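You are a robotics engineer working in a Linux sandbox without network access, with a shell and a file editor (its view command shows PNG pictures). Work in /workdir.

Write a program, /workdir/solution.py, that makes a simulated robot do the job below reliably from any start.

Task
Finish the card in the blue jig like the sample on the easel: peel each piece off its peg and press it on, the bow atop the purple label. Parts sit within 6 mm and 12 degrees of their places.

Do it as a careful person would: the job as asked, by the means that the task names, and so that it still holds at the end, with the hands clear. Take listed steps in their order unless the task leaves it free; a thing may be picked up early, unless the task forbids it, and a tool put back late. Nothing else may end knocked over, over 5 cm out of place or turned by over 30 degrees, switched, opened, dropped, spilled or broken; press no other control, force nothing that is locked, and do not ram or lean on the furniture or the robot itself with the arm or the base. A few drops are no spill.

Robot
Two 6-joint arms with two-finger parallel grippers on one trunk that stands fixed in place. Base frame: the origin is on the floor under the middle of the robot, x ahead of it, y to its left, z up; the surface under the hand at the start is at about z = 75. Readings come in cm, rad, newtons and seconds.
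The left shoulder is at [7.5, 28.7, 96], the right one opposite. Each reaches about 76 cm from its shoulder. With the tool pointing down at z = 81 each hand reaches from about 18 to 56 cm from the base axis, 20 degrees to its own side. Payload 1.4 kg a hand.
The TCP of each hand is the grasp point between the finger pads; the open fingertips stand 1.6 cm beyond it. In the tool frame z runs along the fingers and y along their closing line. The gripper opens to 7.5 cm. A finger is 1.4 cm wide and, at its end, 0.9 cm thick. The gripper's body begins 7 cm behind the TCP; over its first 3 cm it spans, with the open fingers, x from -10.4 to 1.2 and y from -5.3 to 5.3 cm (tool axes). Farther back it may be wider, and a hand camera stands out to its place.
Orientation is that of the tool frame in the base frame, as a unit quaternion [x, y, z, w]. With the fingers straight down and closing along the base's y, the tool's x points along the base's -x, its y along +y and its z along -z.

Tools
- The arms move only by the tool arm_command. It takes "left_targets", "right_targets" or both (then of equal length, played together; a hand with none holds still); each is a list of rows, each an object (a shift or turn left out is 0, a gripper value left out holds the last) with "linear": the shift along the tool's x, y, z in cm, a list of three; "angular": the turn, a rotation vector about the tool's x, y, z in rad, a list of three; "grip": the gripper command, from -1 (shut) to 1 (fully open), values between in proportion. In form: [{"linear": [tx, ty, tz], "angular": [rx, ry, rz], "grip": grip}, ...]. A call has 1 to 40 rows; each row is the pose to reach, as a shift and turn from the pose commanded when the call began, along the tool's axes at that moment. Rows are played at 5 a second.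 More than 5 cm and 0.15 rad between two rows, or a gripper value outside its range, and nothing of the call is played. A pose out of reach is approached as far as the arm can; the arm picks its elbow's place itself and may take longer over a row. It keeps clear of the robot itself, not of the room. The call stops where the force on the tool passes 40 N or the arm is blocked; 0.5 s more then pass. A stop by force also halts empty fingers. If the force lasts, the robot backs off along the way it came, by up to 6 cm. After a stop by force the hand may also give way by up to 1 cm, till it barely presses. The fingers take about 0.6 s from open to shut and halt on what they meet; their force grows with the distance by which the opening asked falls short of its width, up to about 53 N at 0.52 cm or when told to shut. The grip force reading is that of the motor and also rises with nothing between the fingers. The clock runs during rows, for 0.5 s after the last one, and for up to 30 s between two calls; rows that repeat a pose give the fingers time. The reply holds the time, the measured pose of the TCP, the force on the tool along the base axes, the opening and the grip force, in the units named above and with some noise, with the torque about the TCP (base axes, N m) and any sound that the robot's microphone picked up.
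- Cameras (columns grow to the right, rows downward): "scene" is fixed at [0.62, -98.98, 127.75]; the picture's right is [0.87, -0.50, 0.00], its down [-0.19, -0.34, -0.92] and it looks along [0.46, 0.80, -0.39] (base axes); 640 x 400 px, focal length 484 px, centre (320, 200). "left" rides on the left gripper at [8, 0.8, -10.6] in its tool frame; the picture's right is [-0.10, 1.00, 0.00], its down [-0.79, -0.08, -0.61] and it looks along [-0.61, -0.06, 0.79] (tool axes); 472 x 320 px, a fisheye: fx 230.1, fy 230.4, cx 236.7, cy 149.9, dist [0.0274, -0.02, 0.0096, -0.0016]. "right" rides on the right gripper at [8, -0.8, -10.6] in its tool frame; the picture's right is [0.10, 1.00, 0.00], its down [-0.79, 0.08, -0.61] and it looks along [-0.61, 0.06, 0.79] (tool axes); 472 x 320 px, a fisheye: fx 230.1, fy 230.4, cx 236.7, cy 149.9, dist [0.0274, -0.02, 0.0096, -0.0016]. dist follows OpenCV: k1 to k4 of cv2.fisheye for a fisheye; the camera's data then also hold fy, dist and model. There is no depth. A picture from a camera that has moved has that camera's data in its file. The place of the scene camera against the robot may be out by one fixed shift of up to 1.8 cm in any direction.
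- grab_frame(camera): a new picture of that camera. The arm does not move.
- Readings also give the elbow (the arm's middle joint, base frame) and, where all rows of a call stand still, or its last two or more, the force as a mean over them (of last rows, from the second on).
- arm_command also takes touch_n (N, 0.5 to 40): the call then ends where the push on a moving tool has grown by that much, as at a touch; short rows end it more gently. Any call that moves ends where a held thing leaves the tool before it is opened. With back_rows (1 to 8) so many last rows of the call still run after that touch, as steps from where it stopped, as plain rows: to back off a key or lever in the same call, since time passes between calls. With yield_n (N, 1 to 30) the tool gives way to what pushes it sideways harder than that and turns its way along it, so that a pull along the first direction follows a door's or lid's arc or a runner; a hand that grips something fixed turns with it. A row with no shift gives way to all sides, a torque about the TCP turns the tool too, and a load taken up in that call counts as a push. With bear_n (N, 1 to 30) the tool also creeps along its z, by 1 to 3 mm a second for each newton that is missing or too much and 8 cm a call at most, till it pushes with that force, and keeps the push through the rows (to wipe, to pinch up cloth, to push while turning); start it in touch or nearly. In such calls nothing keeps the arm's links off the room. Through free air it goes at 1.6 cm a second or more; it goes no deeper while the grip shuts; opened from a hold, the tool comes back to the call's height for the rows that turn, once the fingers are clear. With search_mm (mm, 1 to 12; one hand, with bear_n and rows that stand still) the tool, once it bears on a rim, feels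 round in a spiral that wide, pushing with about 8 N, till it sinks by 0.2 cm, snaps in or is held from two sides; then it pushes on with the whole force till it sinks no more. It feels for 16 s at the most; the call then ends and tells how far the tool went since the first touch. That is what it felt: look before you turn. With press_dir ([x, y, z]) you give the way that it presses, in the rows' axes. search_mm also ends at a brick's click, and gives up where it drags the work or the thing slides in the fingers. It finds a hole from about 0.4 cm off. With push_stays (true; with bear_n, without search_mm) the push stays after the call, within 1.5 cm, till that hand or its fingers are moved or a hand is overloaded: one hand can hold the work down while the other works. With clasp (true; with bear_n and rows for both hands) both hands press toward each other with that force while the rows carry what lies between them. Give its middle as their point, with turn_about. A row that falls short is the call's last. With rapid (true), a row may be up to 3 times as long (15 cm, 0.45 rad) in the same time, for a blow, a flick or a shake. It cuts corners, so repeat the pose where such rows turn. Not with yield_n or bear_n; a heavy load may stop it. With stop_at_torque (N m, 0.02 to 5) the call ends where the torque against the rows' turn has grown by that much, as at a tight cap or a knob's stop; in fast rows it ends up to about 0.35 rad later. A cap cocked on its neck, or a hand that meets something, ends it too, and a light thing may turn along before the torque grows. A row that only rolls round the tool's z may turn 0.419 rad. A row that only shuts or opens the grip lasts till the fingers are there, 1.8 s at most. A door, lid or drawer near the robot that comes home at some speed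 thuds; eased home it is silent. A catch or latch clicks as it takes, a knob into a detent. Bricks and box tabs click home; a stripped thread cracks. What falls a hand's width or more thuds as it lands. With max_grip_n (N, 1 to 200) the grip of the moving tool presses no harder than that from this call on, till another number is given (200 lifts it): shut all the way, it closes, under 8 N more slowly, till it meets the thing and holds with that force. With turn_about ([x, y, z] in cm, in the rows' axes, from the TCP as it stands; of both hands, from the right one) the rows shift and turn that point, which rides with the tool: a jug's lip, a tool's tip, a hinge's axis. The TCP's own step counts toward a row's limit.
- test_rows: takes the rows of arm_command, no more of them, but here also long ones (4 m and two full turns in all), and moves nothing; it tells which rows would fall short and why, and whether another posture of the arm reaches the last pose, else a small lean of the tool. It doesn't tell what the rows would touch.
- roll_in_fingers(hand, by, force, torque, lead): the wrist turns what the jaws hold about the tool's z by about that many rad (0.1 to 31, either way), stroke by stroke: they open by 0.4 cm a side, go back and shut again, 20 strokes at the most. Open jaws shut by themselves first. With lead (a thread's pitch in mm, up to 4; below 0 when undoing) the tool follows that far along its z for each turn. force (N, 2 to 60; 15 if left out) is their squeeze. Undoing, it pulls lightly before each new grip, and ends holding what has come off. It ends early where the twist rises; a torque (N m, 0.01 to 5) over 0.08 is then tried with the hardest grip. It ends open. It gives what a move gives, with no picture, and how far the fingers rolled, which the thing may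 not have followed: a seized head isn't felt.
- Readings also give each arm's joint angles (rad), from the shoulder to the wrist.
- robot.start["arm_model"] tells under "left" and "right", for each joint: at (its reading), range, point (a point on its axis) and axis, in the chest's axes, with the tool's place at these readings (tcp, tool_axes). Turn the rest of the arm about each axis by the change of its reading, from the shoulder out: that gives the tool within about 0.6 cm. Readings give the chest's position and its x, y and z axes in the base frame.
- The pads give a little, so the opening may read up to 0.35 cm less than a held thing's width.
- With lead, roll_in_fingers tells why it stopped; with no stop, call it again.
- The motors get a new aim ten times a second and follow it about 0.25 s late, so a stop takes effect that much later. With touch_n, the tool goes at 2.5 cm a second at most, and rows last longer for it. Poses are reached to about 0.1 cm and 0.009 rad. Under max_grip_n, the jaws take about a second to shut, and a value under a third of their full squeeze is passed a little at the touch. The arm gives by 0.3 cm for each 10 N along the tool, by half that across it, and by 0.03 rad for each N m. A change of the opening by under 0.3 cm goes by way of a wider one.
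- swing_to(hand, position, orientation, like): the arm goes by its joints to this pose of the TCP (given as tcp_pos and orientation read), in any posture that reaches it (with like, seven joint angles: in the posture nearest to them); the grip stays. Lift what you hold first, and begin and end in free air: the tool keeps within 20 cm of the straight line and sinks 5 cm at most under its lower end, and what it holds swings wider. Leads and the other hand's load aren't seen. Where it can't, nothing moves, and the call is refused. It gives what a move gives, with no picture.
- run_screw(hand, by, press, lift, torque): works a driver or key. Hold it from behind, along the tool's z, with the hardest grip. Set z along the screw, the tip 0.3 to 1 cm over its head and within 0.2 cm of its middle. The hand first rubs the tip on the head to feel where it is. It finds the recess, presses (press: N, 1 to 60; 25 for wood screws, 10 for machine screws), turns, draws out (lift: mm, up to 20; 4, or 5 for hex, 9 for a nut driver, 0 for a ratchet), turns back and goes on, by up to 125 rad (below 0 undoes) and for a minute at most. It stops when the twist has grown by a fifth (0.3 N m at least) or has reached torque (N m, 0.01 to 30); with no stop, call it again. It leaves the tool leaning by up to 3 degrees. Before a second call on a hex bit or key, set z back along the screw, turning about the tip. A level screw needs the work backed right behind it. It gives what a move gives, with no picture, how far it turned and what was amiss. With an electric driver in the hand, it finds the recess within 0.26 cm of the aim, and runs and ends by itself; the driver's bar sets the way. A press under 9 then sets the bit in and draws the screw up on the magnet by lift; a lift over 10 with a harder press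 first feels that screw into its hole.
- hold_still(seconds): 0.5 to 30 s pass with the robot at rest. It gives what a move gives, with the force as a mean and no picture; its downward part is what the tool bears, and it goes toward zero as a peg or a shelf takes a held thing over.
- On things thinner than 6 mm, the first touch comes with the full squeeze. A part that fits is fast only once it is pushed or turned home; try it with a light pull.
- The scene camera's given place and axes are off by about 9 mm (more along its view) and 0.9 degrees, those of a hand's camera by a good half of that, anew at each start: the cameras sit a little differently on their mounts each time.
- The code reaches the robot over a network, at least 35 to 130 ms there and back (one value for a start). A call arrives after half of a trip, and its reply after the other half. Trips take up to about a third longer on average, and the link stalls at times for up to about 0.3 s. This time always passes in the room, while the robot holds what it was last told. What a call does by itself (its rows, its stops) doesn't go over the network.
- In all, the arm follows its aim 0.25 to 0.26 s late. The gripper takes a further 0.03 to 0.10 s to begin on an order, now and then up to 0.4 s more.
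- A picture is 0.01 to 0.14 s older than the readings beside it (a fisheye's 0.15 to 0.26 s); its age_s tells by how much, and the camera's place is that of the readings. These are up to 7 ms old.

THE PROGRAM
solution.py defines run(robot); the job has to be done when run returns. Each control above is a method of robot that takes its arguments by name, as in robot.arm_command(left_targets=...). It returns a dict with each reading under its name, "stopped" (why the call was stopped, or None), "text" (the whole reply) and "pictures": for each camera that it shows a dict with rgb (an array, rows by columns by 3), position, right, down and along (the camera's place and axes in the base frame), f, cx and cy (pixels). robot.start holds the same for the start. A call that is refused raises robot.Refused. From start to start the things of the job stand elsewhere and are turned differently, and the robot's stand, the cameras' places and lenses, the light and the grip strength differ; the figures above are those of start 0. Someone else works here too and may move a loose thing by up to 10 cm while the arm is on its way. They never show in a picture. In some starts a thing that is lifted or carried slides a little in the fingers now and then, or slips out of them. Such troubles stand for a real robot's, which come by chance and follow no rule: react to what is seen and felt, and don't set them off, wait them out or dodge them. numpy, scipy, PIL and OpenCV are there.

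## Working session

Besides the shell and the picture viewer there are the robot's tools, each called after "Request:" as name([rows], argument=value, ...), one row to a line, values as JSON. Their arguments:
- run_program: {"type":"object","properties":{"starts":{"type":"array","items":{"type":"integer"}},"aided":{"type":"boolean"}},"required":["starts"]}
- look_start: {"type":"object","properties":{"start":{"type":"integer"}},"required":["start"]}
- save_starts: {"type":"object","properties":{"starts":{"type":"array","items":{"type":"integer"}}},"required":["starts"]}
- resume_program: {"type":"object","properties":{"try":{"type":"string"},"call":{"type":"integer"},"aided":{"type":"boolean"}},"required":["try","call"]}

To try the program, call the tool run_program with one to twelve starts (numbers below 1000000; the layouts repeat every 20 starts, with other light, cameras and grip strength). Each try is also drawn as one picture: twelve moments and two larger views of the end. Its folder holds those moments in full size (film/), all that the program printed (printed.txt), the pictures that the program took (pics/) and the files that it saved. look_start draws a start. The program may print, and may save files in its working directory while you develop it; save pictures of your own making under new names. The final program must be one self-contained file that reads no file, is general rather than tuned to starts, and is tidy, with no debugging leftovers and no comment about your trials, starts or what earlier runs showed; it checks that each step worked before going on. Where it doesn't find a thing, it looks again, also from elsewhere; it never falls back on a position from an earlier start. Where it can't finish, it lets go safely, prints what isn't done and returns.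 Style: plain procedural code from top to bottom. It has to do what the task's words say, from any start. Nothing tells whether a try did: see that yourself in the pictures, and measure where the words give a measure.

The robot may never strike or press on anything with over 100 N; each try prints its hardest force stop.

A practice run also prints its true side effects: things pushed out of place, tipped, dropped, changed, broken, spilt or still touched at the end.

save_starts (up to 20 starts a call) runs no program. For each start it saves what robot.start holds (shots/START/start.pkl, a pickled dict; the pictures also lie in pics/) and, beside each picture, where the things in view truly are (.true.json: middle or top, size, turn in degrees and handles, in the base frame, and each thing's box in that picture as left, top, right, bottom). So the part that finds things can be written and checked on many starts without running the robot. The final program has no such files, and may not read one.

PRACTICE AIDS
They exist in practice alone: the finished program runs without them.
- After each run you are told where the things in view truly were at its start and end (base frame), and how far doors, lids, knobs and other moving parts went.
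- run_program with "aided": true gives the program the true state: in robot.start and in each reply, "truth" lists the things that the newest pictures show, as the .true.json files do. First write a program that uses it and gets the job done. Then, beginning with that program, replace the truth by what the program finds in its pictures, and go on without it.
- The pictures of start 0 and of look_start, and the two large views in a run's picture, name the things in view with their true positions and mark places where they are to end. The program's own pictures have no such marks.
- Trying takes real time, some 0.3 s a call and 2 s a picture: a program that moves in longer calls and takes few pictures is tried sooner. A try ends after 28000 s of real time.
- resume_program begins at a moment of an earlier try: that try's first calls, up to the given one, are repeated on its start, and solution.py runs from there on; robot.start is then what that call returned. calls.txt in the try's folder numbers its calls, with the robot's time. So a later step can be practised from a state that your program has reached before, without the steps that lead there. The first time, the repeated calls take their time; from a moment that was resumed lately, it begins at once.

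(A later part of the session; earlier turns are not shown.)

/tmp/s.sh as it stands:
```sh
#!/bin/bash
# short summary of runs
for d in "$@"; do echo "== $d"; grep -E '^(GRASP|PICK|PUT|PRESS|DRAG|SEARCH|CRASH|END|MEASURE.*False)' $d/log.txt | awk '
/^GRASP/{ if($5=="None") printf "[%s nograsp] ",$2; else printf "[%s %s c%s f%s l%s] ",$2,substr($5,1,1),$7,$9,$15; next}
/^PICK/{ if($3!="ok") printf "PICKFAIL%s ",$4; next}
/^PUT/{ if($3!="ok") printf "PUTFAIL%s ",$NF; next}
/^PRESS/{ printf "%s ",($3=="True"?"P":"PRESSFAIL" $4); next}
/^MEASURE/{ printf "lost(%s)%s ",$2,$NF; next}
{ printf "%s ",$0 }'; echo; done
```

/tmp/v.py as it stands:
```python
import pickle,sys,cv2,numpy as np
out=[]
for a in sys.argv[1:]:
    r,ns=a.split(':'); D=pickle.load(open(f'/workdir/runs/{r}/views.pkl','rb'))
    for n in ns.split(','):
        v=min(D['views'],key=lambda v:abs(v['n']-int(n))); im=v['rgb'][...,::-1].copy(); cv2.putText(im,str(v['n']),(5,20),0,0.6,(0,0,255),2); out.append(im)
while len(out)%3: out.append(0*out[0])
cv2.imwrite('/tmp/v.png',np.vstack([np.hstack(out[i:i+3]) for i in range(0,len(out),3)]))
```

Request:
run_program(starts=[13,1,5,17,19,31], aided=true)

```text
start 13: the program ran to its end; ended at 866 s after 435 calls; force stops 0; side effects: none; picture: runs/038_start13/film.png
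truly, at the start (base frame, cm): moon sticker middle [33.9, 2.3, 75.9], turned 69.0 degrees; round label sticker middle [41.6, -22.2, 75.6], turned 143.0 degrees; pumpkin sticker middle [49.6, -16.5, 75.2], turned -118.0 degrees; bat sticker middle [46.0, 4.8, 75.8], turned -14.0 degrees; banner sticker middle [27.4, -22.7, 75.2], turned 91.0 degrees; ribbon bow middle [46.5, -4.5, 75.4], turned 92.0 degrees; sample easel middle [44.4, 28.2, 82.5], turned -98.0 degrees; punch lever middle [62.8, -8.5, 80.4], turned to -0.0 degrees (shut 0.0, open 17.0); bare black card middle [36.5, 11.0, 75.7], turned -90.0 degrees; circle punch middle [63.0, -8.5, 77.3], turned 90.0 degrees; glue stick cap middle [55.0, 9.5, 82.8], turned 90.0 degrees; glue stick middle [55.0, 9.5, 79.0], turned 90.0 degrees; tablet middle [66.5, -37.4, 75.8], turned 90.0 degrees
truly, at the end (base frame, cm): moon sticker middle [39.7, 11.0, 76.0], turned 109.0 degrees; round label sticker middle [39.5, 10.5, 76.4], turned -90.0 degrees; pumpkin sticker middle [33.4, 13.6, 76.0], turned -90.0 degrees; bat sticker middle [34.5, 8.9, 76.0], turned -89.0 degrees; banner sticker middle [31.7, 9.2, 76.0], turned -90.0 degrees; ribbon bow middle [40.3, 10.6, 77.0], turned -87.0 degrees; sample easel middle [44.4, 28.2, 82.5], turned -98.0 degrees; bare black card middle [36.5, 11.0, 75.7], turned -90.0 degrees; glue stick cap middle [55.0, 9.5, 82.8], turned 90.0 degrees; tablet middle [66.5, -37.4, 75.8], turned 90.0 degrees; glue stick middle [55.0, 9.5, 79.0], turned 90.0 degrees
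truly, parts that move: punch lever turns from 0 (shut) to 17 (open) degrees: -0 at the start, -0 to -0 on the way, -0 at the end; press crank turns from 0 (shut) to 1440 (open) degrees: 0 at the start, 0 to 0 on the way, 0 at the end; steel roller turns from -10 (shut) to 1100 (open) degrees: 0 at the start, 0 to 0 on the way, 0 at the end; tablet power key slides from 0 (shut) to 2 (open) mm: -0 at the start, -0 to -0 on the way, -0 at the end
All six pieces are pressed on in their places.

start 1: the program ran to its end; ended at 823 s after 444 calls; force stops 0; side effects: none; picture: runs/038_start1/film.png
truly, at the start (base frame, cm): moon sticker middle [24.1, 7.1, 75.9], turned 30.0 degrees; round label sticker middle [21.0, -0.7, 75.2], turned -123.0 degrees; pumpkin sticker middle [33.6, -19.8, 75.2], turned 93.0 degrees; bat sticker middle [22.1, -8.0, 75.6], turned 9.0 degrees; banner sticker middle [44.7, -1.6, 75.2], turned 118.0 degrees; ribbon bow middle [24.7, -18.1, 75.4], turned 125.0 degrees; bare black card middle [31.5, 16.0, 75.7], turned -90.0 degrees; glue stick cap middle [50.0, 14.5, 82.8], turned 90.0 degrees; sample easel middle [33.3, 32.9, 82.5], turned -80.0 degrees; glue stick middle [50.0, 14.5, 79.0], turned 90.0 degrees; punch lever middle [57.8, -3.5, 80.4], turned to -0.0 degrees (shut 0.0, open 17.0); circle punch middle [58.0, -3.5, 77.3], turned 90.0 degrees; tablet middle [61.5, -32.4, 75.8], turned 90.0 degrees; burnisher middle [68.0, -17.1, 75.2], turned 90.0 degrees; purple card strip middle [62.0, 5.5, 75.0], turned 93.0 degrees; button dish middle [70.5, -6.0, 76.2], turned 90.0 degrees
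truly, at the end (base frame, cm): moon sticker middle [34.8, 15.8, 76.0], turned -10.0 degrees; round label sticker middle [34.2, 15.4, 76.4], turned -91.0 degrees; pumpkin sticker middle [28.2, 18.6, 76.0], turned -89.0 degrees; bat sticker middle [29.4, 14.1, 76.0], turned -90.0 degrees; banner sticker middle [26.5, 13.9, 76.0], turned -90.0 degrees; ribbon bow middle [35.2, 15.5, 77.0], turned -92.0 degrees; sample easel middle [33.3, 32.9, 82.5], turned -80.0 degrees; bare black card middle [31.5, 16.0, 75.7], turned -90.0 degrees; glue stick cap middle [50.0, 14.5, 82.8], turned 90.0 degrees; glue stick middle [50.0, 14.5, 79.0], turned 90.0 degrees; tablet middle [61.5, -32.4, 75.8], turned 90.0 degrees; bare acrylic block middle [64.9, -52.1, 75.9], turned 130.0 degrees
truly, parts that move: punch lever turns from 0 (shut) to 17 (open) degrees: -0 at the start, -0 to -0 on the way, -0 at the end; press crank turns from 0 (shut) to 1440 (open) degrees: 0 at the start, 0 to 0 on the way, 0 at the end; steel roller turns from -10 (shut) to 1100 (open) degrees: 0 at the start, 0 to 0 on the way, 0 at the end; tablet power key slides from 0 (shut) to 2 (open) mm: -0 at the start, -0 to -0 on the way, -0 at the end
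All six pieces are pressed on in their places.

start 5: the program ran to its end; ended at 793 s after 427 calls; force stops 0; side effects: none; picture: runs/038_start5/film.png
truly, at the start (base frame, cm): moon sticker middle [52.3, -9.3, 75.5], turned 25.0 degrees; round label sticker middle [42.3, -13.5, 75.8], turned -176.0 degrees; pumpkin sticker middle [54.7, -23.3, 75.2], turned 123.0 degrees; bat sticker middle [32.0, -21.6, 75.5], turned -97.0 degrees; banner sticker middle [41.8, 1.5, 76.0], turned -34.0 degrees; ribbon bow middle [44.3, -26.2, 76.0], turned 74.0 degrees; bare black card middle [41.5, 6.0, 75.7], turned -90.0 degrees; sample easel middle [51.3, 23.9, 82.5], turned -124.0 degrees; glue stick cap middle [60.0, 4.5, 82.8], turned 90.0 degrees; punch lever middle [67.8, -13.5, 80.4], turned to -0.0 degrees (shut 0.0, open 17.0); circle punch middle [68.0, -13.5, 77.3], turned 90.0 degrees; glue stick middle [60.0, 4.5, 79.0], turned 90.0 degrees
truly, at the end (base frame, cm): moon sticker middle [44.9, 5.8, 76.0], turned 65.0 degrees; round label sticker middle [44.4, 5.4, 76.4], turned -90.0 degrees; pumpkin sticker middle [38.4, 8.6, 76.0], turned -91.0 degrees; bat sticker middle [39.6, 3.9, 76.0], turned -91.0 degrees; banner sticker middle [36.6, 3.9, 76.0], turned -91.0 degrees; ribbon bow middle [45.0, 5.3, 77.0], turned -87.0 degrees; sample easel middle [51.3, 23.9, 82.5], turned -124.0 degrees; bare black card middle [41.5, 6.0, 75.7], turned -90.0 degrees
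truly, parts that move: punch lever turns from 0 (shut) to 17 (open) degrees: -0 at the start, -0 to -0 on the way, -0 at the end; press crank turns from 0 (shut) to 1440 (open) degrees: 0 at the start, 0 to 0 on the way, 0 at the end; steel roller turns from -10 (shut) to 1100 (open) degrees: 0 at the start, 0 to 0 on the way, 0 at the end; tablet power key slides from 0 (shut) to 2 (open) mm: -0 at the start, -0 to -0 on the way, -0 at the end
All six pieces are pressed on in their places.

start 17: the program ran to its end; ended at 1084 s after 520 calls; force stops 0; side effects: none; picture: runs/038_start17/film.png
truly, at the start (base frame, cm): moon sticker middle [38.8, -12.0, 75.2], turned 23.0 degrees; round label sticker middle [17.4, -16.8, 75.6], turned -122.0 degrees; pumpkin sticker middle [24.3, 2.5, 75.6], turned -121.0 degrees; bat sticker middle [38.0, -3.4, 75.2], turned 40.0 degrees; banner sticker middle [36.0, -24.4, 75.2], turned -93.0 degrees; ribbon bow middle [16.1, -5.8, 75.4], turned 131.0 degrees; bare black card middle [26.5, 11.0, 75.7], turned -90.0 degrees; glue stick cap middle [45.0, 9.5, 82.8], turned 90.0 degrees; glue stick middle [45.0, 9.5, 79.0], turned 90.0 degrees; sample easel middle [24.9, 25.8, 82.5], turned -86.0 degrees; punch lever middle [52.8, -8.5, 80.4], turned to -0.0 degrees (shut 0.0, open 17.0); tablet middle [56.5, -37.4, 75.8], turned 90.0 degrees; circle punch middle [53.0, -8.5, 77.3], turned 90.0 degrees; purple card strip middle [57.0, 0.5, 75.0], turned 93.0 degrees; burnisher middle [63.0, -22.1, 75.2], turned 90.0 degrees
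truly, at the end (base frame, cm): moon sticker middle [29.8, 10.9, 76.0], turned -118.0 degrees; round label sticker middle [29.3, 10.5, 76.4], turned -92.0 degrees; pumpkin sticker middle [23.4, 13.5, 76.0], turned -90.0 degrees; bat sticker middle [24.4, 8.9, 76.0], turned -89.0 degrees; banner sticker middle [21.8, 8.7, 76.0], turned -90.0 degrees; ribbon bow middle [16.1, -5.8, 75.4], turned 131.0 degrees; sample easel middle [24.9, 25.8, 82.5], turned -86.0 degrees; tablet middle [56.5, -37.4, 75.8], turned 90.0 degrees; tablet power key middle [53.0, -23.7, 75.8], slid to -0.0 (shut 0.0, open 0.2); glue stick cap middle [45.0, 9.5, 82.8], turned 90.0 degrees; bare black card middle [26.5, 11.0, 75.7], turned -90.0 degrees; glue stick middle [45.0, 9.5, 79.0], turned 90.0 degrees; punch lever middle [52.8, -8.5, 80.4], turned to -0.0 degrees (shut 0.0, open 17.0); press crank middle [71.0, 30.9, 88.2], turned to 0.0 degrees (shut 0.0, open 1440.0); bare acrylic block middle [59.9, -57.1, 75.9], turned 130.0 degrees; circle punch middle [53.0, -8.5, 77.3], turned 90.0 degrees
truly, parts that move: punch lever turns from 0 (shut) to 17 (open) degrees: -0 at the start, -0 to -0 on the way, -0 at the end; steel roller turns from -10 (shut) to 1100 (open) degrees: 0 at the start, 0 to 0 on the way, 0 at the end; press crank turns from 0 (shut) to 1440 (open) degrees: 0 at the start, 0 to 0 on the way, 0 at the end; tablet power key slides from 0 (shut) to 2 (open) mm: -0 at the start, -0 to -0 on the way, -0 at the end
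Not done: bow

start 19: the program ran to its end; ended at 1319 s after 639 calls; force stops 0; side effects: none; picture: runs/038_start19/film.png
truly, at the start (base frame, cm): moon sticker middle [23.6, 5.7, 76.0], turned 154.0 degrees; round label sticker middle [17.2, -23.2, 75.2], turned -118.0 degrees; pumpkin sticker middle [39.7, -16.6, 75.2], turned -171.0 degrees; bat sticker middle [17.0, -11.9, 75.6], turned -177.0 degrees; banner sticker middle [34.8, -10.7, 75.7], turned -99.0 degrees; ribbon bow middle [35.2, 3.6, 76.0], turned -62.0 degrees; glue stick cap middle [45.0, 9.5, 82.8], turned 90.0 degrees; bare black card middle [26.5, 11.0, 75.7], turned -90.0 degrees; glue stick middle [45.0, 9.5, 79.0], turned 90.0 degrees; sample easel middle [36.8, 26.8, 82.5], turned -94.0 degrees; punch lever middle [52.8, -8.5, 80.4], turned to -0.0 degrees (shut 0.0, open 17.0); circle punch middle [53.0, -8.5, 77.3], turned 90.0 degrees; purple card strip middle [57.0, 0.5, 75.0], turned 93.0 degrees; craft button middle [66.5, -2.5, 75.1], turned 90.0 degrees; tablet middle [56.5, -37.4, 75.8], turned 90.0 degrees; burnisher middle [63.0, -22.1, 75.2], turned 90.0 degrees
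truly, at the end (base frame, cm): moon sticker middle [29.7, 10.8, 76.0], turned 174.0 degrees; round label sticker middle [29.4, 10.5, 76.4], turned -91.0 degrees; pumpkin sticker middle [23.4, 13.5, 76.0], turned -88.0 degrees; bat sticker middle [17.0, -11.9, 75.6], turned -177.0 degrees; banner sticker middle [21.6, 8.9, 76.0], turned -90.0 degrees; ribbon bow middle [30.4, 10.4, 77.0], turned -92.0 degrees; sample easel middle [36.8, 26.8, 82.5], turned -94.0 degrees; tablet middle [56.5, -37.4, 75.8], turned 90.0 degrees; glue stick cap middle [45.0, 9.5, 82.8], turned 90.0 degrees; bare black card middle [26.5, 11.0, 75.7], turned -90.0 degrees; glue stick middle [45.0, 9.5, 79.0], turned 90.0 degrees; punch lever middle [52.8, -8.5, 80.4], turned to -0.0 degrees (shut 0.0, open 17.0); press crank middle [71.0, 30.9, 88.2], turned to 0.0 degrees (shut 0.0, open 1440.0); bare acrylic block middle [59.9, -57.1, 75.9], turned 130.0 degrees; circle punch middle [53.0, -8.5, 77.3], turned 90.0 degrees; burnisher middle [63.0, -22.1, 75.2], turned 90.0 degrees
truly, parts that move: punch lever turns from 0 (shut) to 17 (open) degrees: -0 at the start, -0 to -0 on the way, -0 at the end; steel roller turns from -10 (shut) to 1100 (open) degrees: 0 at the start, 0 to 0 on the way, 0 at the end; press crank turns from 0 (shut) to 1440 (open) degrees: 0 at the start, 0 to 0 on the way, 0 at the end; tablet power key slides from 0 (shut) to 2 (open) mm: -0 at the start, -0 to -0 on the way, -0 at the end
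Not done: bat

start 31: the program ran to its end; ended at 2852 s after 1567 calls; force stops 1, the hardest at 40 N; side effects: none; picture: runs/038_start31/film.png
truly, at the start (base frame, cm): moon sticker middle [47.8, 6.4, 75.9], turned 150.0 degrees; round label sticker middle [46.9, -13.5, 75.8], turned 41.0 degrees; pumpkin sticker middle [56.0, -18.1, 75.2], turned 6.0 degrees; bat sticker middle [58.6, -8.7, 75.2], turned -28.0 degrees; banner sticker middle [36.5, -10.2, 75.2], turned 58.0 degrees; ribbon bow middle [46.0, -4.6, 76.0], turned 177.0 degrees; bare black card middle [46.5, 16.0, 75.7], turned -90.0 degrees; glue stick cap middle [65.0, 14.5, 82.8], turned 90.0 degrees; sample easel middle [53.8, 35.9, 82.5], turned -73.0 degrees; glue stick middle [65.0, 14.5, 79.0], turned 90.0 degrees
truly, at the end (base frame, cm): moon sticker middle [49.7, 16.0, 76.2], turned -44.0 degrees; round label sticker middle [49.7, 16.1, 76.6], turned 55.0 degrees; pumpkin sticker middle [40.3, 14.1, 76.2], turned -86.0 degrees; bat sticker middle [44.6, 13.8, 76.4], turned -91.0 degrees; banner sticker middle [35.1, 10.7, 75.2], turned -161.0 degrees; ribbon bow middle [41.3, -1.5, 76.0], turned -31.0 degrees; sample easel middle [53.8, 35.9, 82.5], turned -73.0 degrees; bare black card middle [43.9, 12.2, 75.9], turned -79.0 degrees; glue stick cap middle [65.0, 14.5, 82.8], turned 90.0 degrees
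truly, parts that move: punch lever turns from 0 (shut) to 17 (open) degrees: -0 at the start, -0 to -0 on the way, -0 at the end; press crank turns from 0 (shut) to 1440 (open) degrees: 0 at the start, 0 to 0 on the way, 0 at the end; steel roller turns from -10 (shut) to 1100 (open) degrees: 0 at the start, 0 to 0 on the way, 0 at the end; tablet power key slides from 0 (shut) to 2 (open) mm: -0 at the start, -0 to -0 on the way, -0 at the end
Not done: bat, banner, pumpkin, moon, label, bow
```

```bash
cd /workdir && /tmp/s.sh runs/038_*
```

```text
== runs/038_start1
SEARCH ['bat', 'banner', 'pumpkin', 'moon', 'label', 'bow'] [bat l c1.3 f1 l0] P [banner l c1.5 f1 l0] P [pumpkin r c6.7 f0 l0] [pumpkin l c1.3 f1 l0] P [moon l c1.1 f1 l0] P [label l c0.7 f1 l0] P [bow r c6.7 f0 l0] [bow l c0.1 f1 l0] P P P P END calls 444 t 823.2 real 803 
== runs/038_start13
SEARCH ['bat', 'banner', 'pumpkin', 'moon', 'label', 'bow'] [bat l c3.8 f1 l19] P [banner r c4.8 f1 l0] P SEARCH ['label'] [pumpkin r c4.7 f1 l9] PUTFAIL#164 [pumpkin l c2.4 f1 l0] SEARCH ['label'] P SEARCH ['label'] [moon l c0.4 f1 l0] P SEARCH ['label'] [label r c3.6 f1 l0] P [bow r c6.0 f1 l0] P P P P END calls 435 t 866.3 real 744 
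== runs/038_start17
SEARCH ['bat', 'banner', 'pumpkin', 'moon', 'label', 'bow'] [bat r c1.1 f1 l0] P [banner r c1.1 f1 l0] P [pumpkin l c7.3 f1 l-7] P [moon r c1.5 f1 l0] P [label l c7.1 f1 l-7] P lost(bow)#312 SEARCH ['bow'] lost(bow)#321 SEARCH ['bow'] lost(bow)#342 SEARCH ['bow'] lost(bow)#355 SEARCH ['bow'] lost(bow)#383 SEARCH ['bow'] lost(bow)#399 SEARCH ['bow'] [bow r c9.7 f1 l-8] PICKFAIL#445 lost(bow)#451 lost(bow)#458 SEARCH ['bow'] lost(bow)#470 lost(bow)#478 SEARCH ['bow'] lost(bow)#492 SEARCH ['bow'] END calls 520 t 1084.2 real 991 
== runs/038_start19
SEARCH ['bat', 'banner', 'pumpkin', 'moon', 'label', 'bow'] [moon l c0.5 f1 l0] P [bat nograsp] [banner r c8.3 f0 l9] [banner l c0.6 f1 l0] PICKFAIL#141 lost(banner)#147 [banner l c8.5 f0 l0] [banner l c0.7 f1 l0] P [pumpkin r c4.1 f1 l0] P [label r c13.6 f0 l-11] PICKFAIL#305 [label r c17.5 f0 l-12] [bat nograsp] [label r c17.5 f0 l-11] [label l c0.6 f1 l0] P [bow l c4.3 f1 l-19] [bow l c7.8 f1 l0] PICKFAIL#459 lost(bow)#471 lost(bow)#477 SEARCH ['bow'] lost(bow)#490 SEARCH ['bow'] [bow l c0.2 f1 l0] P [bat nograsp] [bat nograsp] [bat nograsp] [bat nograsp] [bat nograsp] [bat nograsp] [bat nograsp] [bat nograsp] [bat nograsp] [bat nograsp] END calls 639 t 1319.3 real 1341 
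== runs/038_start31
SEARCH ['bat', 'banner', 'pumpkin', 'moon', 'label', 'bow'] [bat r c9.3 f1 l29] P [banner l c4.4 f1 l0] P [pumpkin r c10.9 f0 l9] [pumpkin l c3.9 f1 l9] [pumpkin l c1.4 f1 l0] [pumpkin l c1.9 f1 l0] [pumpkin l c1.9 f1 l0] P [moon l c0.5 f1 l0] P [label r c5.5 f0 l0] [label l c0.8 f1 l0] P [bow l c3.8 f1 l9] P [banner l c5.7 f1 l15] PICKFAIL#541 [banner l c2.2 f1 l0] PICKFAIL#558 [banner l c3.4 f1 l0] PICKFAIL#578 [banner l c4.2 f1 l0] PICKFAIL#595 [banner l c6.1 f1 l-10] PICKFAIL#616 [banner l c6.4 f1 l19] PICKFAIL#633 [banner l c6.8 f1 l0] PICKFAIL#651 [banner l c8.0 f1 l29] PICKFAIL#671 lost(banner)#677 [banner l c2.2 f1 l0] PICKFAIL#699 SEARCH ['bow'] lost(label)#714 SEARCH ['label'] lost(moon)#745 [moon l c5.5 f0 l0] PICKFAIL#764 lost(label)#771 SEARCH ['label'] [bow l c5.3 f0 l0] SEARCH ['label'] [moon l c6.2 f0 l0] PICKFAIL#871 [label l c8.4 f0 l0] [moon l c0.6 f1 l0] P [label l c0.8 f1 l0] P [bow l c0.4 f1 l0] [bow l c1.3 f1 l9] [bow l c1.5 f1 l0] P [bow l c8.7 f0 l9] [label l c11.2 f0 l0] PICKFAIL#1198 [label nograsp] [moon l c5.9 f0 l0] lost(bat)#1249 SEARCH ['bow'] lost(label)#1258 SEARCH ['label'] [bat l c2.5 f1 l0] PICKFAIL#1281 [bat l c5.1 f1 l-9] PICKFAIL#1298 [bat l c0.7 f1 l0] [bat l c0.8 f1 l0] PICKFAIL#1354 [bat l c1.6 f1 l0] PICKFAIL#1372 [moon l c1.5 f1 l0] PUTFAIL#1397 [bat l c3.4 f1 l0] PICKFAIL#1416 [moon l c2.0 f1 l9] PRESSFAIL#1468 [bat l c10.3 f0 l0] PICKFAIL#1487 [bat l c9.4 f0 l0] [moon r c33.1 f0 l35] [bat l c2.3 f1 l0] END calls 1567 t 2851.9 real 2682 
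== runs/038_start5
SEARCH ['bat', 'banner', 'pumpkin', 'moon', 'label', 'bow'] [banner l c0.7 f1 l0] P [bat r c2.8 f1 l9] [bat l c0.7 f1 l0] P [pumpkin r c3.5 f1 l9] P [moon r c2.3 f1 l9] P [label r c1.8 f1 l0] P [bow r c5.6 f1 l19] P P P P END calls 427 t 793.0 real 745 
```

```bash
cd /workdir && grep -v '^    #\|^   look' runs/038_start31/log.txt | grep -v '^   fit\|touch' | cut -c1-170 | sed -n '/MEASURE banner try 1/,/PICK banner FAILED #578/p' | grep -v 'held.*label\|hover' | head -110
```

```text
MEASURE banner try 1 True (26.18 -10.03 0.40 y148 t0) true(26.2 -10.0 0.2 y148 t0) miss 24.71 148 #83
GRASP banner ready True left cost 4.4 final 1 fall 0.40 w 1.8/3.1 lean 0 (27.20 -10.67 0.04 y-39 t0)
  held (-1.13 0.11 -0.42 y173 t0) -> (-0.95 -0.01 -0.42 y-180 t1) gap 1.55 at (26.47 -10.03 2.53 y141 t1) true(26.4 -10.0 2.3 y141 t0)
PICK banner ok #97
  put to (2.04 -4.84 1.20 y0 t0) fall 0.47
  held (-0.95 -0.01 -0.42 y-180 t1) -> (-0.90 0.08 -0.42 y178 t2) gap 1.55 at (2.10 -4.66 3.78 y2 t2) true(2.2 -4.7 3.5 y1 t1)
  held (-0.90 0.08 -0.42 y178 t2) -> (-0.90 0.06 -0.42 y178 t3) gap 1.55 at (1.89 -4.79 2.86 y-0 t1) true(2.0 -4.8 2.6 y-1 t2)
PUT banner ok (2.10 -4.71 1.19 y-0 t0) #106
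MEASURE banner try 2 True (2.28 -4.78 1.20 y-2 t0) true(2.3 -4.8 1.0 y-1 t0) miss 0.24 2 #114
PRESS banner True #125
MEASURE pumpkin try 1 True (34.08 9.45 0.40 y96 t0) true(34.1 9.5 0.2 y96 t0) miss 38.85 96 #132
GRASP pumpkin ready True right cost 10.9 final 0 fall 0.00 w 5.8/7.1 lean 9 (34.03 9.72 0.16 y-84 t10)
  held (0.26 -0.15 -0.31 y180 t10) -> (0.38 0.00 -0.33 y180 t10) gap 5.8 at (34.15 9.38 2.25 y96 t0) true(34.1 9.5 2.0 y96 t0)
PICK pumpkin ok #147
  put to (16.00 -1.00 1.00 y30 t0) fall 0.05
  held (0.38 0.00 -0.33 y180 t10) -> (0.28 0.03 -0.32 y-171 t11) gap 5.76 at (16.03 -0.88 3.22 y21 t1) true(16.1 -0.8 2.9 y21 t1)
  held (0.28 0.03 -0.32 y-171 t11) -> (0.29 0.03 -0.32 y-171 t11) gap 5.76 at (16.13 -0.83 2.07 y30 t0) true(16.2 -0.8 1.8 y29 t1)
PUT pumpkin ok (16.05 -0.95 1.11 y30 t0) #156
MEASURE pumpkin try 2 True (16.18 -0.89 1.00 y30 t0) true(16.2 -0.9 0.8 y30 t0) miss 18.98 30 #164
GRASP pumpkin ready True left cost 3.9 final 1 fall 0.00 w 5.8/6.5 lean 9 (16.41 -0.74 0.76 y-150 t10)
  held (0.32 -0.02 -0.21 y180 t10) -> (0.28 -0.01 -0.21 y-179 t10) gap 5.84 at (15.98 -0.84 2.79 y29 t0) true(16.0 -0.8 2.6 y30 t0)
PICK pumpkin ok #182
  put to (-2.66 -3.16 1.20 y0 t0) fall 0.00
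  held (0.28 -0.01 -0.21 y-179 t10) -> (0.28 -0.01 -0.21 y-179 t11) gap 5.84 at (-2.38 -3.27 3.54 y0 t1) true(-2.4 -3.3 3.4 y1 t0)
  held (0.28 -0.01 -0.21 y-179 t11) -> (0.28 -0.01 -0.22 y-179 t11) gap 5.84 at (-2.60 -3.08 2.31 y-0 t0) true(-2.6 -3.1 2.2 y0 t1)
PUT pumpkin ok (-2.72 -3.04 1.12 y0 t0) #191
MEASURE pumpkin try 3 True (-2.67 -3.09 1.20 y-7 t0) true(-2.7 -3.1 1.0 y-7 t0) miss 0.07 7 #199
GRASP pumpkin ready True left cost 1.4 final 1 fall 0.00 w 5.8/7.1 lean 0 (-2.62 -3.08 0.84 y173 t0)
  held (0.11 -0.13 -0.31 y180 t0) -> (0.07 0.01 -0.32 y-180 t0) gap 5.8 at (-2.85 -2.91 3.24 y-8 t1) true(-2.7 -2.9 2.9 y-7 t0)
PICK pumpkin ok #213
  put to (-2.66 -3.16 1.20 y0 t0) fall 0.00
  held (0.07 0.01 -0.32 y-180 t0) -> (0.07 0.01 -0.32 y-180 t0) gap 5.8 at (-2.66 -3.05 3.45 y0 t0) true(-2.2 -3.3 3.2 y1 t1)
  held (0.07 0.01 -0.32 y-180 t0) -> (0.08 0.01 -0.32 y-180 t1) gap 5.8 at (-2.75 -3.35 2.17 y0 t0) true(-2.2 -3.3 1.9 y1 t0)
PUT pumpkin ok (-2.71 -3.10 1.45 y0 t0) #224
MEASURE pumpkin try 4 True (-2.41 -3.21 1.45 y0 t1) true(-2.2 -3.2 1.2 y0 t0) miss 0.36 1 #232
GRASP pumpkin ready True left cost 1.9 final 1 fall 0.25 w 5.8/7.1 lean 0 (-2.36 -3.20 0.85 y-180 t0)
  held (0.07 -0.04 -0.36 y-180 t1) -> (-0.01 0.00 -0.37 y-180 t1) gap 5.86 at (-2.60 -3.14 3.42 y-0 t1) true(-2.1 -3.3 3.2 y0 t0)
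PICK pumpkin ok #249
  put to (-2.66 -3.16 1.20 y0 t0) fall 0.03
  held (-0.01 0.00 -0.37 y-180 t1) -> (-0.01 0.00 -0.37 y-180 t1) gap 5.86 at (-2.59 -3.25 3.27 y-0 t0) true(-2.1 -3.4 3.0 y0 t1)
  held (-0.01 0.00 -0.37 y-180 t1) -> (-0.00 0.00 -0.37 y-179 t1) gap 5.86 at (-2.61 -3.02 2.46 y-0 t0) true(-2.1 -3.2 2.2 y0 t1)
PUT pumpkin ok (-2.63 -3.11 1.44 y-0 t0) #261
MEASURE pumpkin try 5 True (-2.41 -3.39 1.44 y1 t1) true(-2.2 -3.2 1.2 y1 t0) miss 0.42 1 #269
GRASP pumpkin ready True left cost 1.9 final 1 fall 0.23 w 5.8/7.1 lean 0 (-2.36 -3.38 0.86 y-179 t0)
  held (-0.11 0.08 -0.41 y180 t1) -> (0.09 0.00 -0.41 y180 t1) gap 5.85 at (-2.53 -3.37 3.55 y1 t1) true(-2.2 -3.6 3.2 y1 t0)
PICK pumpkin ok #285
  put to (-2.66 -3.16 1.20 y0 t0) fall 0.08
  held (0.09 0.00 -0.41 y180 t1) -> (0.10 0.00 -0.42 y180 t1) gap 5.85 at (-2.55 -3.17 3.42 y-0 t0) true(-2.2 -3.5 3.1 y0 t1)
  held (0.10 0.00 -0.42 y180 t1) -> (0.10 0.00 -0.42 y180 t1) gap 5.85 at (-2.69 -3.21 2.35 y-0 t0) true(-2.2 -3.5 2.0 y0 t1)
PUT pumpkin ok (-2.65 -3.03 1.48 y-0 t0) #297
MEASURE pumpkin try 6 True (-2.47 -3.38 1.20 y1 t0) true(-2.1 -3.4 1.2 y1 t0) miss 0.30 1 #305
PRESS pumpkin True #315
MEASURE moon try 1 True (9.64 1.31 1.07 y-0 t1) true(10.0 1.3 0.9 y-120 t2) miss 9.67 1 #321
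GRASP moon ready True left cost 0.5 final 1 fall 0.06 w 5.9/7.2 lean 0 (9.63 1.31 0.67 y-165 t0)
  held (-0.03 0.08 -0.39 y-165 t2) -> (0.13 -0.02 -0.40 y-165 t2) gap 5.83 at (9.56 1.08 2.90 y-0 t2) true(10.0 1.1 2.7 y-120 t2)
PICK moon ok #338
  put to (0.16 3.19 1.20 y60 t0) fall 0.09
  held (0.13 -0.02 -0.40 y-165 t2) -> (0.16 -0.01 -0.40 y-165 t3) gap 5.83 at (0.36 3.15 3.54 y60 t0) true(0.8 3.2 3.4 y-60 t1)
  held (0.16 -0.01 -0.40 y-165 t3) -> (0.15 -0.01 -0.40 y-165 t2) gap 5.83 at (0.23 3.29 2.51 y60 t1) true(0.6 3.4 2.3 y-60 t0)
PUT moon ok (0.15 3.20 1.47 y60 t0) #351
MEASURE moon try 2 True (0.13 3.34 1.20 y0 t0) true(0.5 3.3 1.2 y-60 t0) miss 0.15 0 #359
PRESS moon True #369
MEASURE label try 1 True (29.50 0.41 1.00 y130 t0) true(30.0 0.4 0.8 y131 t0) miss 29.05 130 #376
GRASP label ready True right cost 5.5 final 0 fall 0.00 w 3.6/4.9 lean 0 (29.50 0.41 0.64 y-95 t0)
  held (0.05 0.06 -0.35 y135 t1) -> (0.12 0.03 -0.35 y133 t1) gap 3.52 at (29.67 0.30 2.80 y132 t1) true(30.2 0.3 2.6 y131 t0)
PICK label ok #393
  put to (18.00 -5.00 1.00 y-150 t0) fall 0.00
  held (0.12 0.03 -0.35 y133 t1) -> (0.11 0.01 -0.35 y125 t2) gap 3.5 at (18.22 -4.89 3.26 y-142 t1) true(18.7 -4.9 3.1 y-143 t1)
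  held (0.11 0.01 -0.35 y125 t2) -> (0.10 0.01 -0.35 y125 t2) gap 3.5 at (17.73 -4.96 2.07 y-149 t0) true(18.2 -5.0 1.9 y-150 t1)
PUT label ok (17.88 -4.89 1.07 y-150 t0) #405
MEASURE label try 2 True (17.98 -4.89 1.00 y-152 t0) true(18.5 -4.9 0.8 y-151 t0) miss 19.10 152 #413
GRASP label ready True left cost 0.8 final 1 fall 0.00 w 3.6/4.9 lean 0 (17.98 -4.89 0.64 y178 t0)
  held (-0.16 0.04 -0.33 y-30 t0) -> (-0.09 0.02 -0.32 y-34 t1) gap 3.5 at (18.00 -4.95 3.07 y-148 t1) true(18.5 -5.0 2.9 y-149 t1)
PICK label ok #432
  put to (0.56 2.90 1.60 y0 t0) fall 0.00
  held (-0.09 0.02 -0.32 y-34 t1) -> (0.06 0.02 -0.32 y-34 t2) gap 3.5 at (0.72 2.74 3.77 y-0 t2) true(1.1 2.8 3.4 y-1 t1)
  held (0.06 0.02 -0.32 y-34 t2) -> (0.06 0.02 -0.32 y-34 t3) gap 3.5 at (0.53 2.96 2.76 y0 t1) true(0.9 3.1 2.4 y0 t2)
PUT label ok (0.57 2.97 1.85 y-0 t0) #444
MEASURE label try 3 True (0.43 3.11 1.60 y0 t0) true(0.8 3.1 1.6 y0 t0) miss 0.24 0 #452
PRESS label True #463
MEASURE bow try 1 True (20.64 -0.48 0.88 y-93 t0) true(21.0 -0.5 1.0 y-93 t0) miss 20.56 93 #469
GRASP bow ready True left cost 3.8 final 1 fall 0.00 w 3.4/4.1 lean 9 (21.16 -0.51 0.76 y177 t10)
  held (0.36 0.14 -0.26 y-90 t10) -> (0.58 0.02 -0.30 y-90 t9) gap 3.32 at (20.59 -0.55 3.09 y-93 t1) true(21.0 -0.6 3.1 y-93 t1)
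PICK bow ok #482
  put to (0.56 3.83 1.88 y0 t0) fall 0.08
  held (0.58 0.02 -0.30 y-90 t9) -> (0.41 -0.19 -0.27 y-94 t9) gap 3.32 at (0.81 3.83 3.80 y4 t0) true(1.0 3.6 3.8 y0 t2)
  held (0.41 -0.19 -0.27 y-94 t9) -> (0.31 -0.28 -0.26 y-98 t8) gap 3.32 at (0.68 4.09 3.28 y4 t1) true(0.8 3.8 3.3 y-4 t1)
PUT bow ok (0.57 3.80 2.05 y-0 t0) #492
MEASURE bow try 2 True (0.41 3.58 1.88 y-7 t0) true(0.5 3.6 2.2 y-8 t0) miss 0.29 7 #500
PRESS bow True #511
CHECK bat True (2.30 -1.91 1.20 y5 t0) true(2.4 -1.9 1.2 y5 t0)
CHECK banner False (2.77 -4.55 1.20 y6 t0) true(2.9 -4.5 1.2 y6 t0)
CHECK pumpkin True (-2.28 -3.46 1.20 y0 t0) true(-2.1 -3.4 1.2 y0 t0)
CHECK moon True (0.46 3.30 1.20 y0 t0) true(0.6 3.3 1.2 y-60 t0)
CHECK label True (0.79 2.97 1.60 y0 t0) true(0.9 3.0 1.6 y-1 t0)
CHECK bow True (0.41 3.61 1.88 y-7 t0) true(0.5 3.6 2.2 y-8 t0)
MEASURE banner try 3 True (2.80 -4.47 1.20 y6 t0) true(2.9 -4.5 1.2 y6 t0) miss 0.85 6 #523
GRASP banner ready True left cost 5.7 final 1 fall 0.20 w 5.2/6.5 lean 15 (2.63 -4.17 1.04 y-59 t16)
PICK banner FAILED #541
MEASURE banner try 4 True (4.02 -4.76 1.20 y3 t0) true(2.7 -4.6 1.2 y4 t0) miss 1.98 3 #547
GRASP banner ready True left cost 2.2 final 1 fall 0.40 w 5.0/6.3 lean 0 (4.02 -4.76 0.84 y-87 t0)
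PICK banner FAILED #558
MEASURE banner try 5 True (4.06 -4.87 1.50 y4 t1) true(2.7 -4.6 1.2 y4 t0) miss 2.04 4 #564
GRASP banner ready True left cost 3.4 final 1 fall 0.29 w 1.6/2.9 lean 0 (4.05 -4.87 1.26 y-176 t0)
PICK banner FAILED #578
MEASURE banner try 10 True (3.98 -4.46 1.20 y4 t0) true(2.8 -4.6 1.2 y4 t0) miss 1.97 4 #657
GRASP banner ready True left cost 8.0 final 1 fall 0.40 w 5.0/6.3 lean 29 (3.95 -4.07 1.19 y-86 t30)
PICK banner FAILED #671
MEASURE banner try 11 False (5.40 -7.87 0.78 y-71 t7) true(1.4 -8.5 1.1 y-71 t4)  #677
MEASURE banner try 12 True (5.30 -7.65 1.20 y-72 t0) true(1.4 -8.5 1.1 y-71 t4) miss 4.30 72 #683
```

```bash
cd /workdir && sed -n '/PICK pumpkin ok #182/,/MEASURE pumpkin try 4/p' runs/038_start31/log.txt | cut -c1-150; python /tmp/v.py 038_start31:187,196,199,203,206,213,216,219,229
```

```text
PICK pumpkin ok #182
  put to (-2.66 -3.16 1.20 y0 t0) fall 0.00
    #183 l n12 [16.51  8.62 -4.87] -> (-2.20 -3.25 3.30 y-179 t10) F [ 6 -1 -2] gap 5.84 7.3  
   look #185 l agree 235/114 (-2.07 -3.25 3.39 y-179 t10) rest [ 0.11 -0.19  0.14  0.01 -0.11  0.08]
   fit pumpkin (-2.38 -3.27 3.54 y0 t1) [0.96] [0.95]
  held (0.28 -0.01 -0.21 y-179 t10) -> (0.28 -0.01 -0.21 y-179 t11) gap 5.84 at (-2.38 -3.27 3.54 y0 t1) true(-2.4 -3.3 3.4 y1 t0)
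    #186 l n4 [0.62 0.12 1.21] -> (-2.42 -3.06 2.11 y-179 t11) F [0 1 1] gap 5.84 6.7  
   look #188 l agree 233/108 (-2.28 -3.07 2.15 y-180 t11) rest [ 0.12 -0.25 -0.09  0.   -0.23  0.11]
   fit pumpkin (-2.60 -3.08 2.31 y-0 t0) [0.96] [0.95]
  held (0.28 -0.01 -0.21 y-179 t11) -> (0.28 -0.01 -0.22 y-179 t11) gap 5.84 at (-2.60 -3.08 2.31 y-0 t0) true(-2.6 -3.1 2.2 y0 t1)
    #189 l n3 [ 0.22 -0.08  0.5 ] -> (-2.32 -3.10 1.54 y-180 t11) F [ 2 -1 -2] gap 5.84 6.7  
    #190 l n4 [ 0.15 -0.07  0.45] -> (-2.41 -3.16 0.99 y-179 t11) F [-2  0  2] gap 5.79 3.8  
  touch -0.17
    #191 l n2 [] max_g=200 -> (-2.40 -3.03 0.97 y-179 t11) F [-2  1  2] gap 6.61 0.0  
PUT pumpkin ok (-2.72 -3.04 1.12 y0 t0) #191
    #192 l n7 [-0.87  0.07 -3.06] -> (-2.44 -3.13 4.03 y-179 t11) F [ 1  0 -1] gap 6.61 0.0  
    #193 l n2 [] max_g=200 -> (-2.49 -3.17 4.03 y-179 t11) F [-1  0 -1] gap 7.5 0.0  
    #194 l n8 [-5.07 -1.15  3.05] -> (2.48 -3.25 3.43 y180 t20) F [-5  3  1] gap 7.5 0.0  
   look #196 l agree 254/115 (2.54 -3.08 3.37 y-180 t20) rest [ 0.03 -0.49  0.13  0.15 -0.08 -0.04]
   fit pumpkin (-2.68 -3.09 1.20 y-7 t0) [1.] [0.95]
    #197 l n10 [ 4.35  0.63 -2.58] -> (-0.21 -3.61 5.85 y-179 t20) F [ 5 -1 -1] gap 7.5 0.1  
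   look #199 l agree 398/211 (-0.10 -3.65 5.93 y-180 t20) rest [ 0.09 -0.19  0.03 -0.02 -0.11  0.06]
MEASURE pumpkin try 3 True (-2.67 -3.09 1.20 y-7 t0) true(-2.7 -3.1 1.0 y-7 t0) miss 0.07 7 #199
GRASP pumpkin ready True left cost 1.4 final 1 fall 0.00 w 5.8/7.1 lean 0 (-2.62 -3.08 0.84 y173 t0)
    #200 l n7 [2.72 0.56 1.25] -> (-2.59 -3.11 4.13 y173 t1) F [-5  2  1] gap 7.5 0.1  
    #201 l n2 [] max_g=200 -> (-2.58 -3.05 4.20 y173 t0) F [-4  2  0] gap 7.07 0.1  
   look #203 l agree 232/120 (-2.60 -2.92 4.24 y174 t0) rest [ 0.04 -0.34  0.15  0.1  -0.06  0.08]
   fit pumpkin (-2.69 -3.08 1.20 y-7 t0) [1.] [0.96]
    #204 l n5 [ 0.18 -0.21  1.88] -> (-2.68 -3.09 2.17 y173 t0) F [-5  2  3] gap 7.07 0.0  
   look #206 l agree 221/107 (-2.70 -3.13 2.22 y173 t0) rest [-0.01 -0.22  0.1   0.06 -0.04  0.13]
   fit pumpkin (-2.68 -3.08 1.20 y-7 t0) [1.] [0.96]
    #207 l n2 [-0.02  0.04  0.59] -> (-2.54 -3.10 1.62 y173 t0) F [-6  3  2] gap 7.07 0.0  
  hover (-2.63 -3.07 0.84 y173 t0) (-2.68 -3.08 1.20 y-7 t0) true(-2.7 -3.1 1.0 y-7 t0)
    #208 l n6 [0.17 0.01 0.86] -> (-2.68 -3.06 0.81 y173 t0) F [-2  1  4] gap 7.09 0.1  
  touch -0.03
    #209 l n2 [-0.01  0.   -0.13] -> (-2.65 -2.99 0.92 y173 t0) F [-2  0  1] gap 7.07 0.1  
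    #210 l n2 [] max_g=7.5 -> (-2.56 -2.96 0.88 y173 t0) F [-1  0  1] gap 5.8 12.1  
    #211 l n7 [-0.16  0.07 -2.18] -> (-2.76 -3.03 2.91 y173 t0) F [ 1  0 -3] gap 5.8 11.8  
   look #213 l agree 150/109 (-2.78 -2.93 2.92 y173 t1) rest [-0.06  0.31 -0.14  0.15 -0.01  0.13]
   fit pumpkin (-2.85 -2.91 3.24 y-8 t1) [0.96] [0.95]
  held (0.11 -0.13 -0.31 y180 t0) -> (0.07 0.01 -0.32 y-180 t0) gap 5.8 at (-2.85 -2.91 3.24 y-8 t1) true(-2.7 -2.9 2.9 y-7 t0)
PICK pumpkin ok #213
  put to (-2.66 -3.16 1.20 y0 t0) fall 0.00
    #214 l n5 [-0.24 -0.24  0.04] -> (-2.48 -3.05 3.11 y-180 t0) F [-4  2  1] gap 5.8 11.9  
   look #216 l agree 125/108 (-2.59 -3.05 3.13 y-180 t0) rest [-0.08  0.23  0.09  0.13  0.09  0.14]
   fit pumpkin (-2.66 -3.05 3.45 y0 t0) [0.96] [0.95]
  held (0.07 0.01 -0.32 y-180 t0) -> (0.07 0.01 -0.32 y-180 t0) gap 5.8 at (-2.66 -3.05 3.45 y0 t0) true(-2.2 -3.3 3.2 y1 t1)
    #217 l n4 [ 0.11 -0.15  1.23] -> (-2.62 -3.33 1.86 y-180 t0) F [ 4 -1 -2] gap 5.8 11.3  
   look #219 l agree 137/95 (-2.67 -3.36 1.85 y-180 t0) rest [-0.06 -0.01  0.19  0.09  0.13  0.12]
   fit pumpkin (-2.75 -3.35 2.17 y0 t0) [0.96] [0.95]
  held (0.07 0.01 -0.32 y-180 t0) -> (0.08 0.01 -0.32 y-180 t1) gap 5.8 at (-2.75 -3.35 2.17 y0 t0) true(-2.2 -3.3 1.9 y1 t0)
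    #220 l n2 [-0.06  0.18  0.43] -> (-2.64 -3.13 1.45 y-179 t1) F [-1  1  2] gap 5.8 12.2  
    #221 l n4 [-0.01 -0.05  0.56] -> (-2.52 -3.14 1.04 y-180 t0) F [-1  0  6] gap 5.8 12.0  
  touch 0.05
    #222 l n2 [-0.02  0.   -0.18] -> (-2.53 -3.14 1.12 y-180 t0) F [ 2 -1  3] gap 5.8 12.4  
    #223 l n2 [-0.01  0.   -0.08] -> (-2.60 -3.12 1.12 y-180 t0) F [1 0 2] gap 5.8 11.8  
    #224 l n2 [] max_g=200 -> (-2.63 -3.11 1.13 y-180 t0) F [0 0 2] gap 6.61 0.0  
PUT pumpkin ok (-2.71 -3.10 1.45 y0 t0) #224
    #225 l n7 [-0.28  0.08 -3.17] -> (-2.61 -3.07 4.10 y-180 t0) F [ 0  0 -1] gap 6.61 0.0  
    #226 l n2 [] max_g=200 -> (-2.61 -3.06 4.19 y-180 t0) F [ 0  0 -2] gap 7.5 0.0  
    #227 l n7 [-5.13 -1.07  1.62] -> (2.62 -3.52 3.53 y180 t20) F [-3  2  1] gap 7.5 0.0  
   look #229 l agree 174/116 (2.72 -3.34 3.50 y180 t20) rest [-0.01 -0.29  0.09  0.19 -0.06 -0.  ]
    #230 l n10 [ 4.32  0.78 -2.88] -> (0.01 -3.57 6.47 y180 t20) F [ 2 -1 -1] gap 7.5 0.0  
   look #232 l agree 330/206 (0.08 -3.61 6.53 y-180 t19) rest [ 0.2  -0.04  0.09 -0.02 -0.07  0.05]
MEASURE pumpkin try 4 True (-2.41 -3.21 1.45 y0 t1) true(-2.2 -3.2 1.2 y0 t0) miss 0.36 1 #232
```

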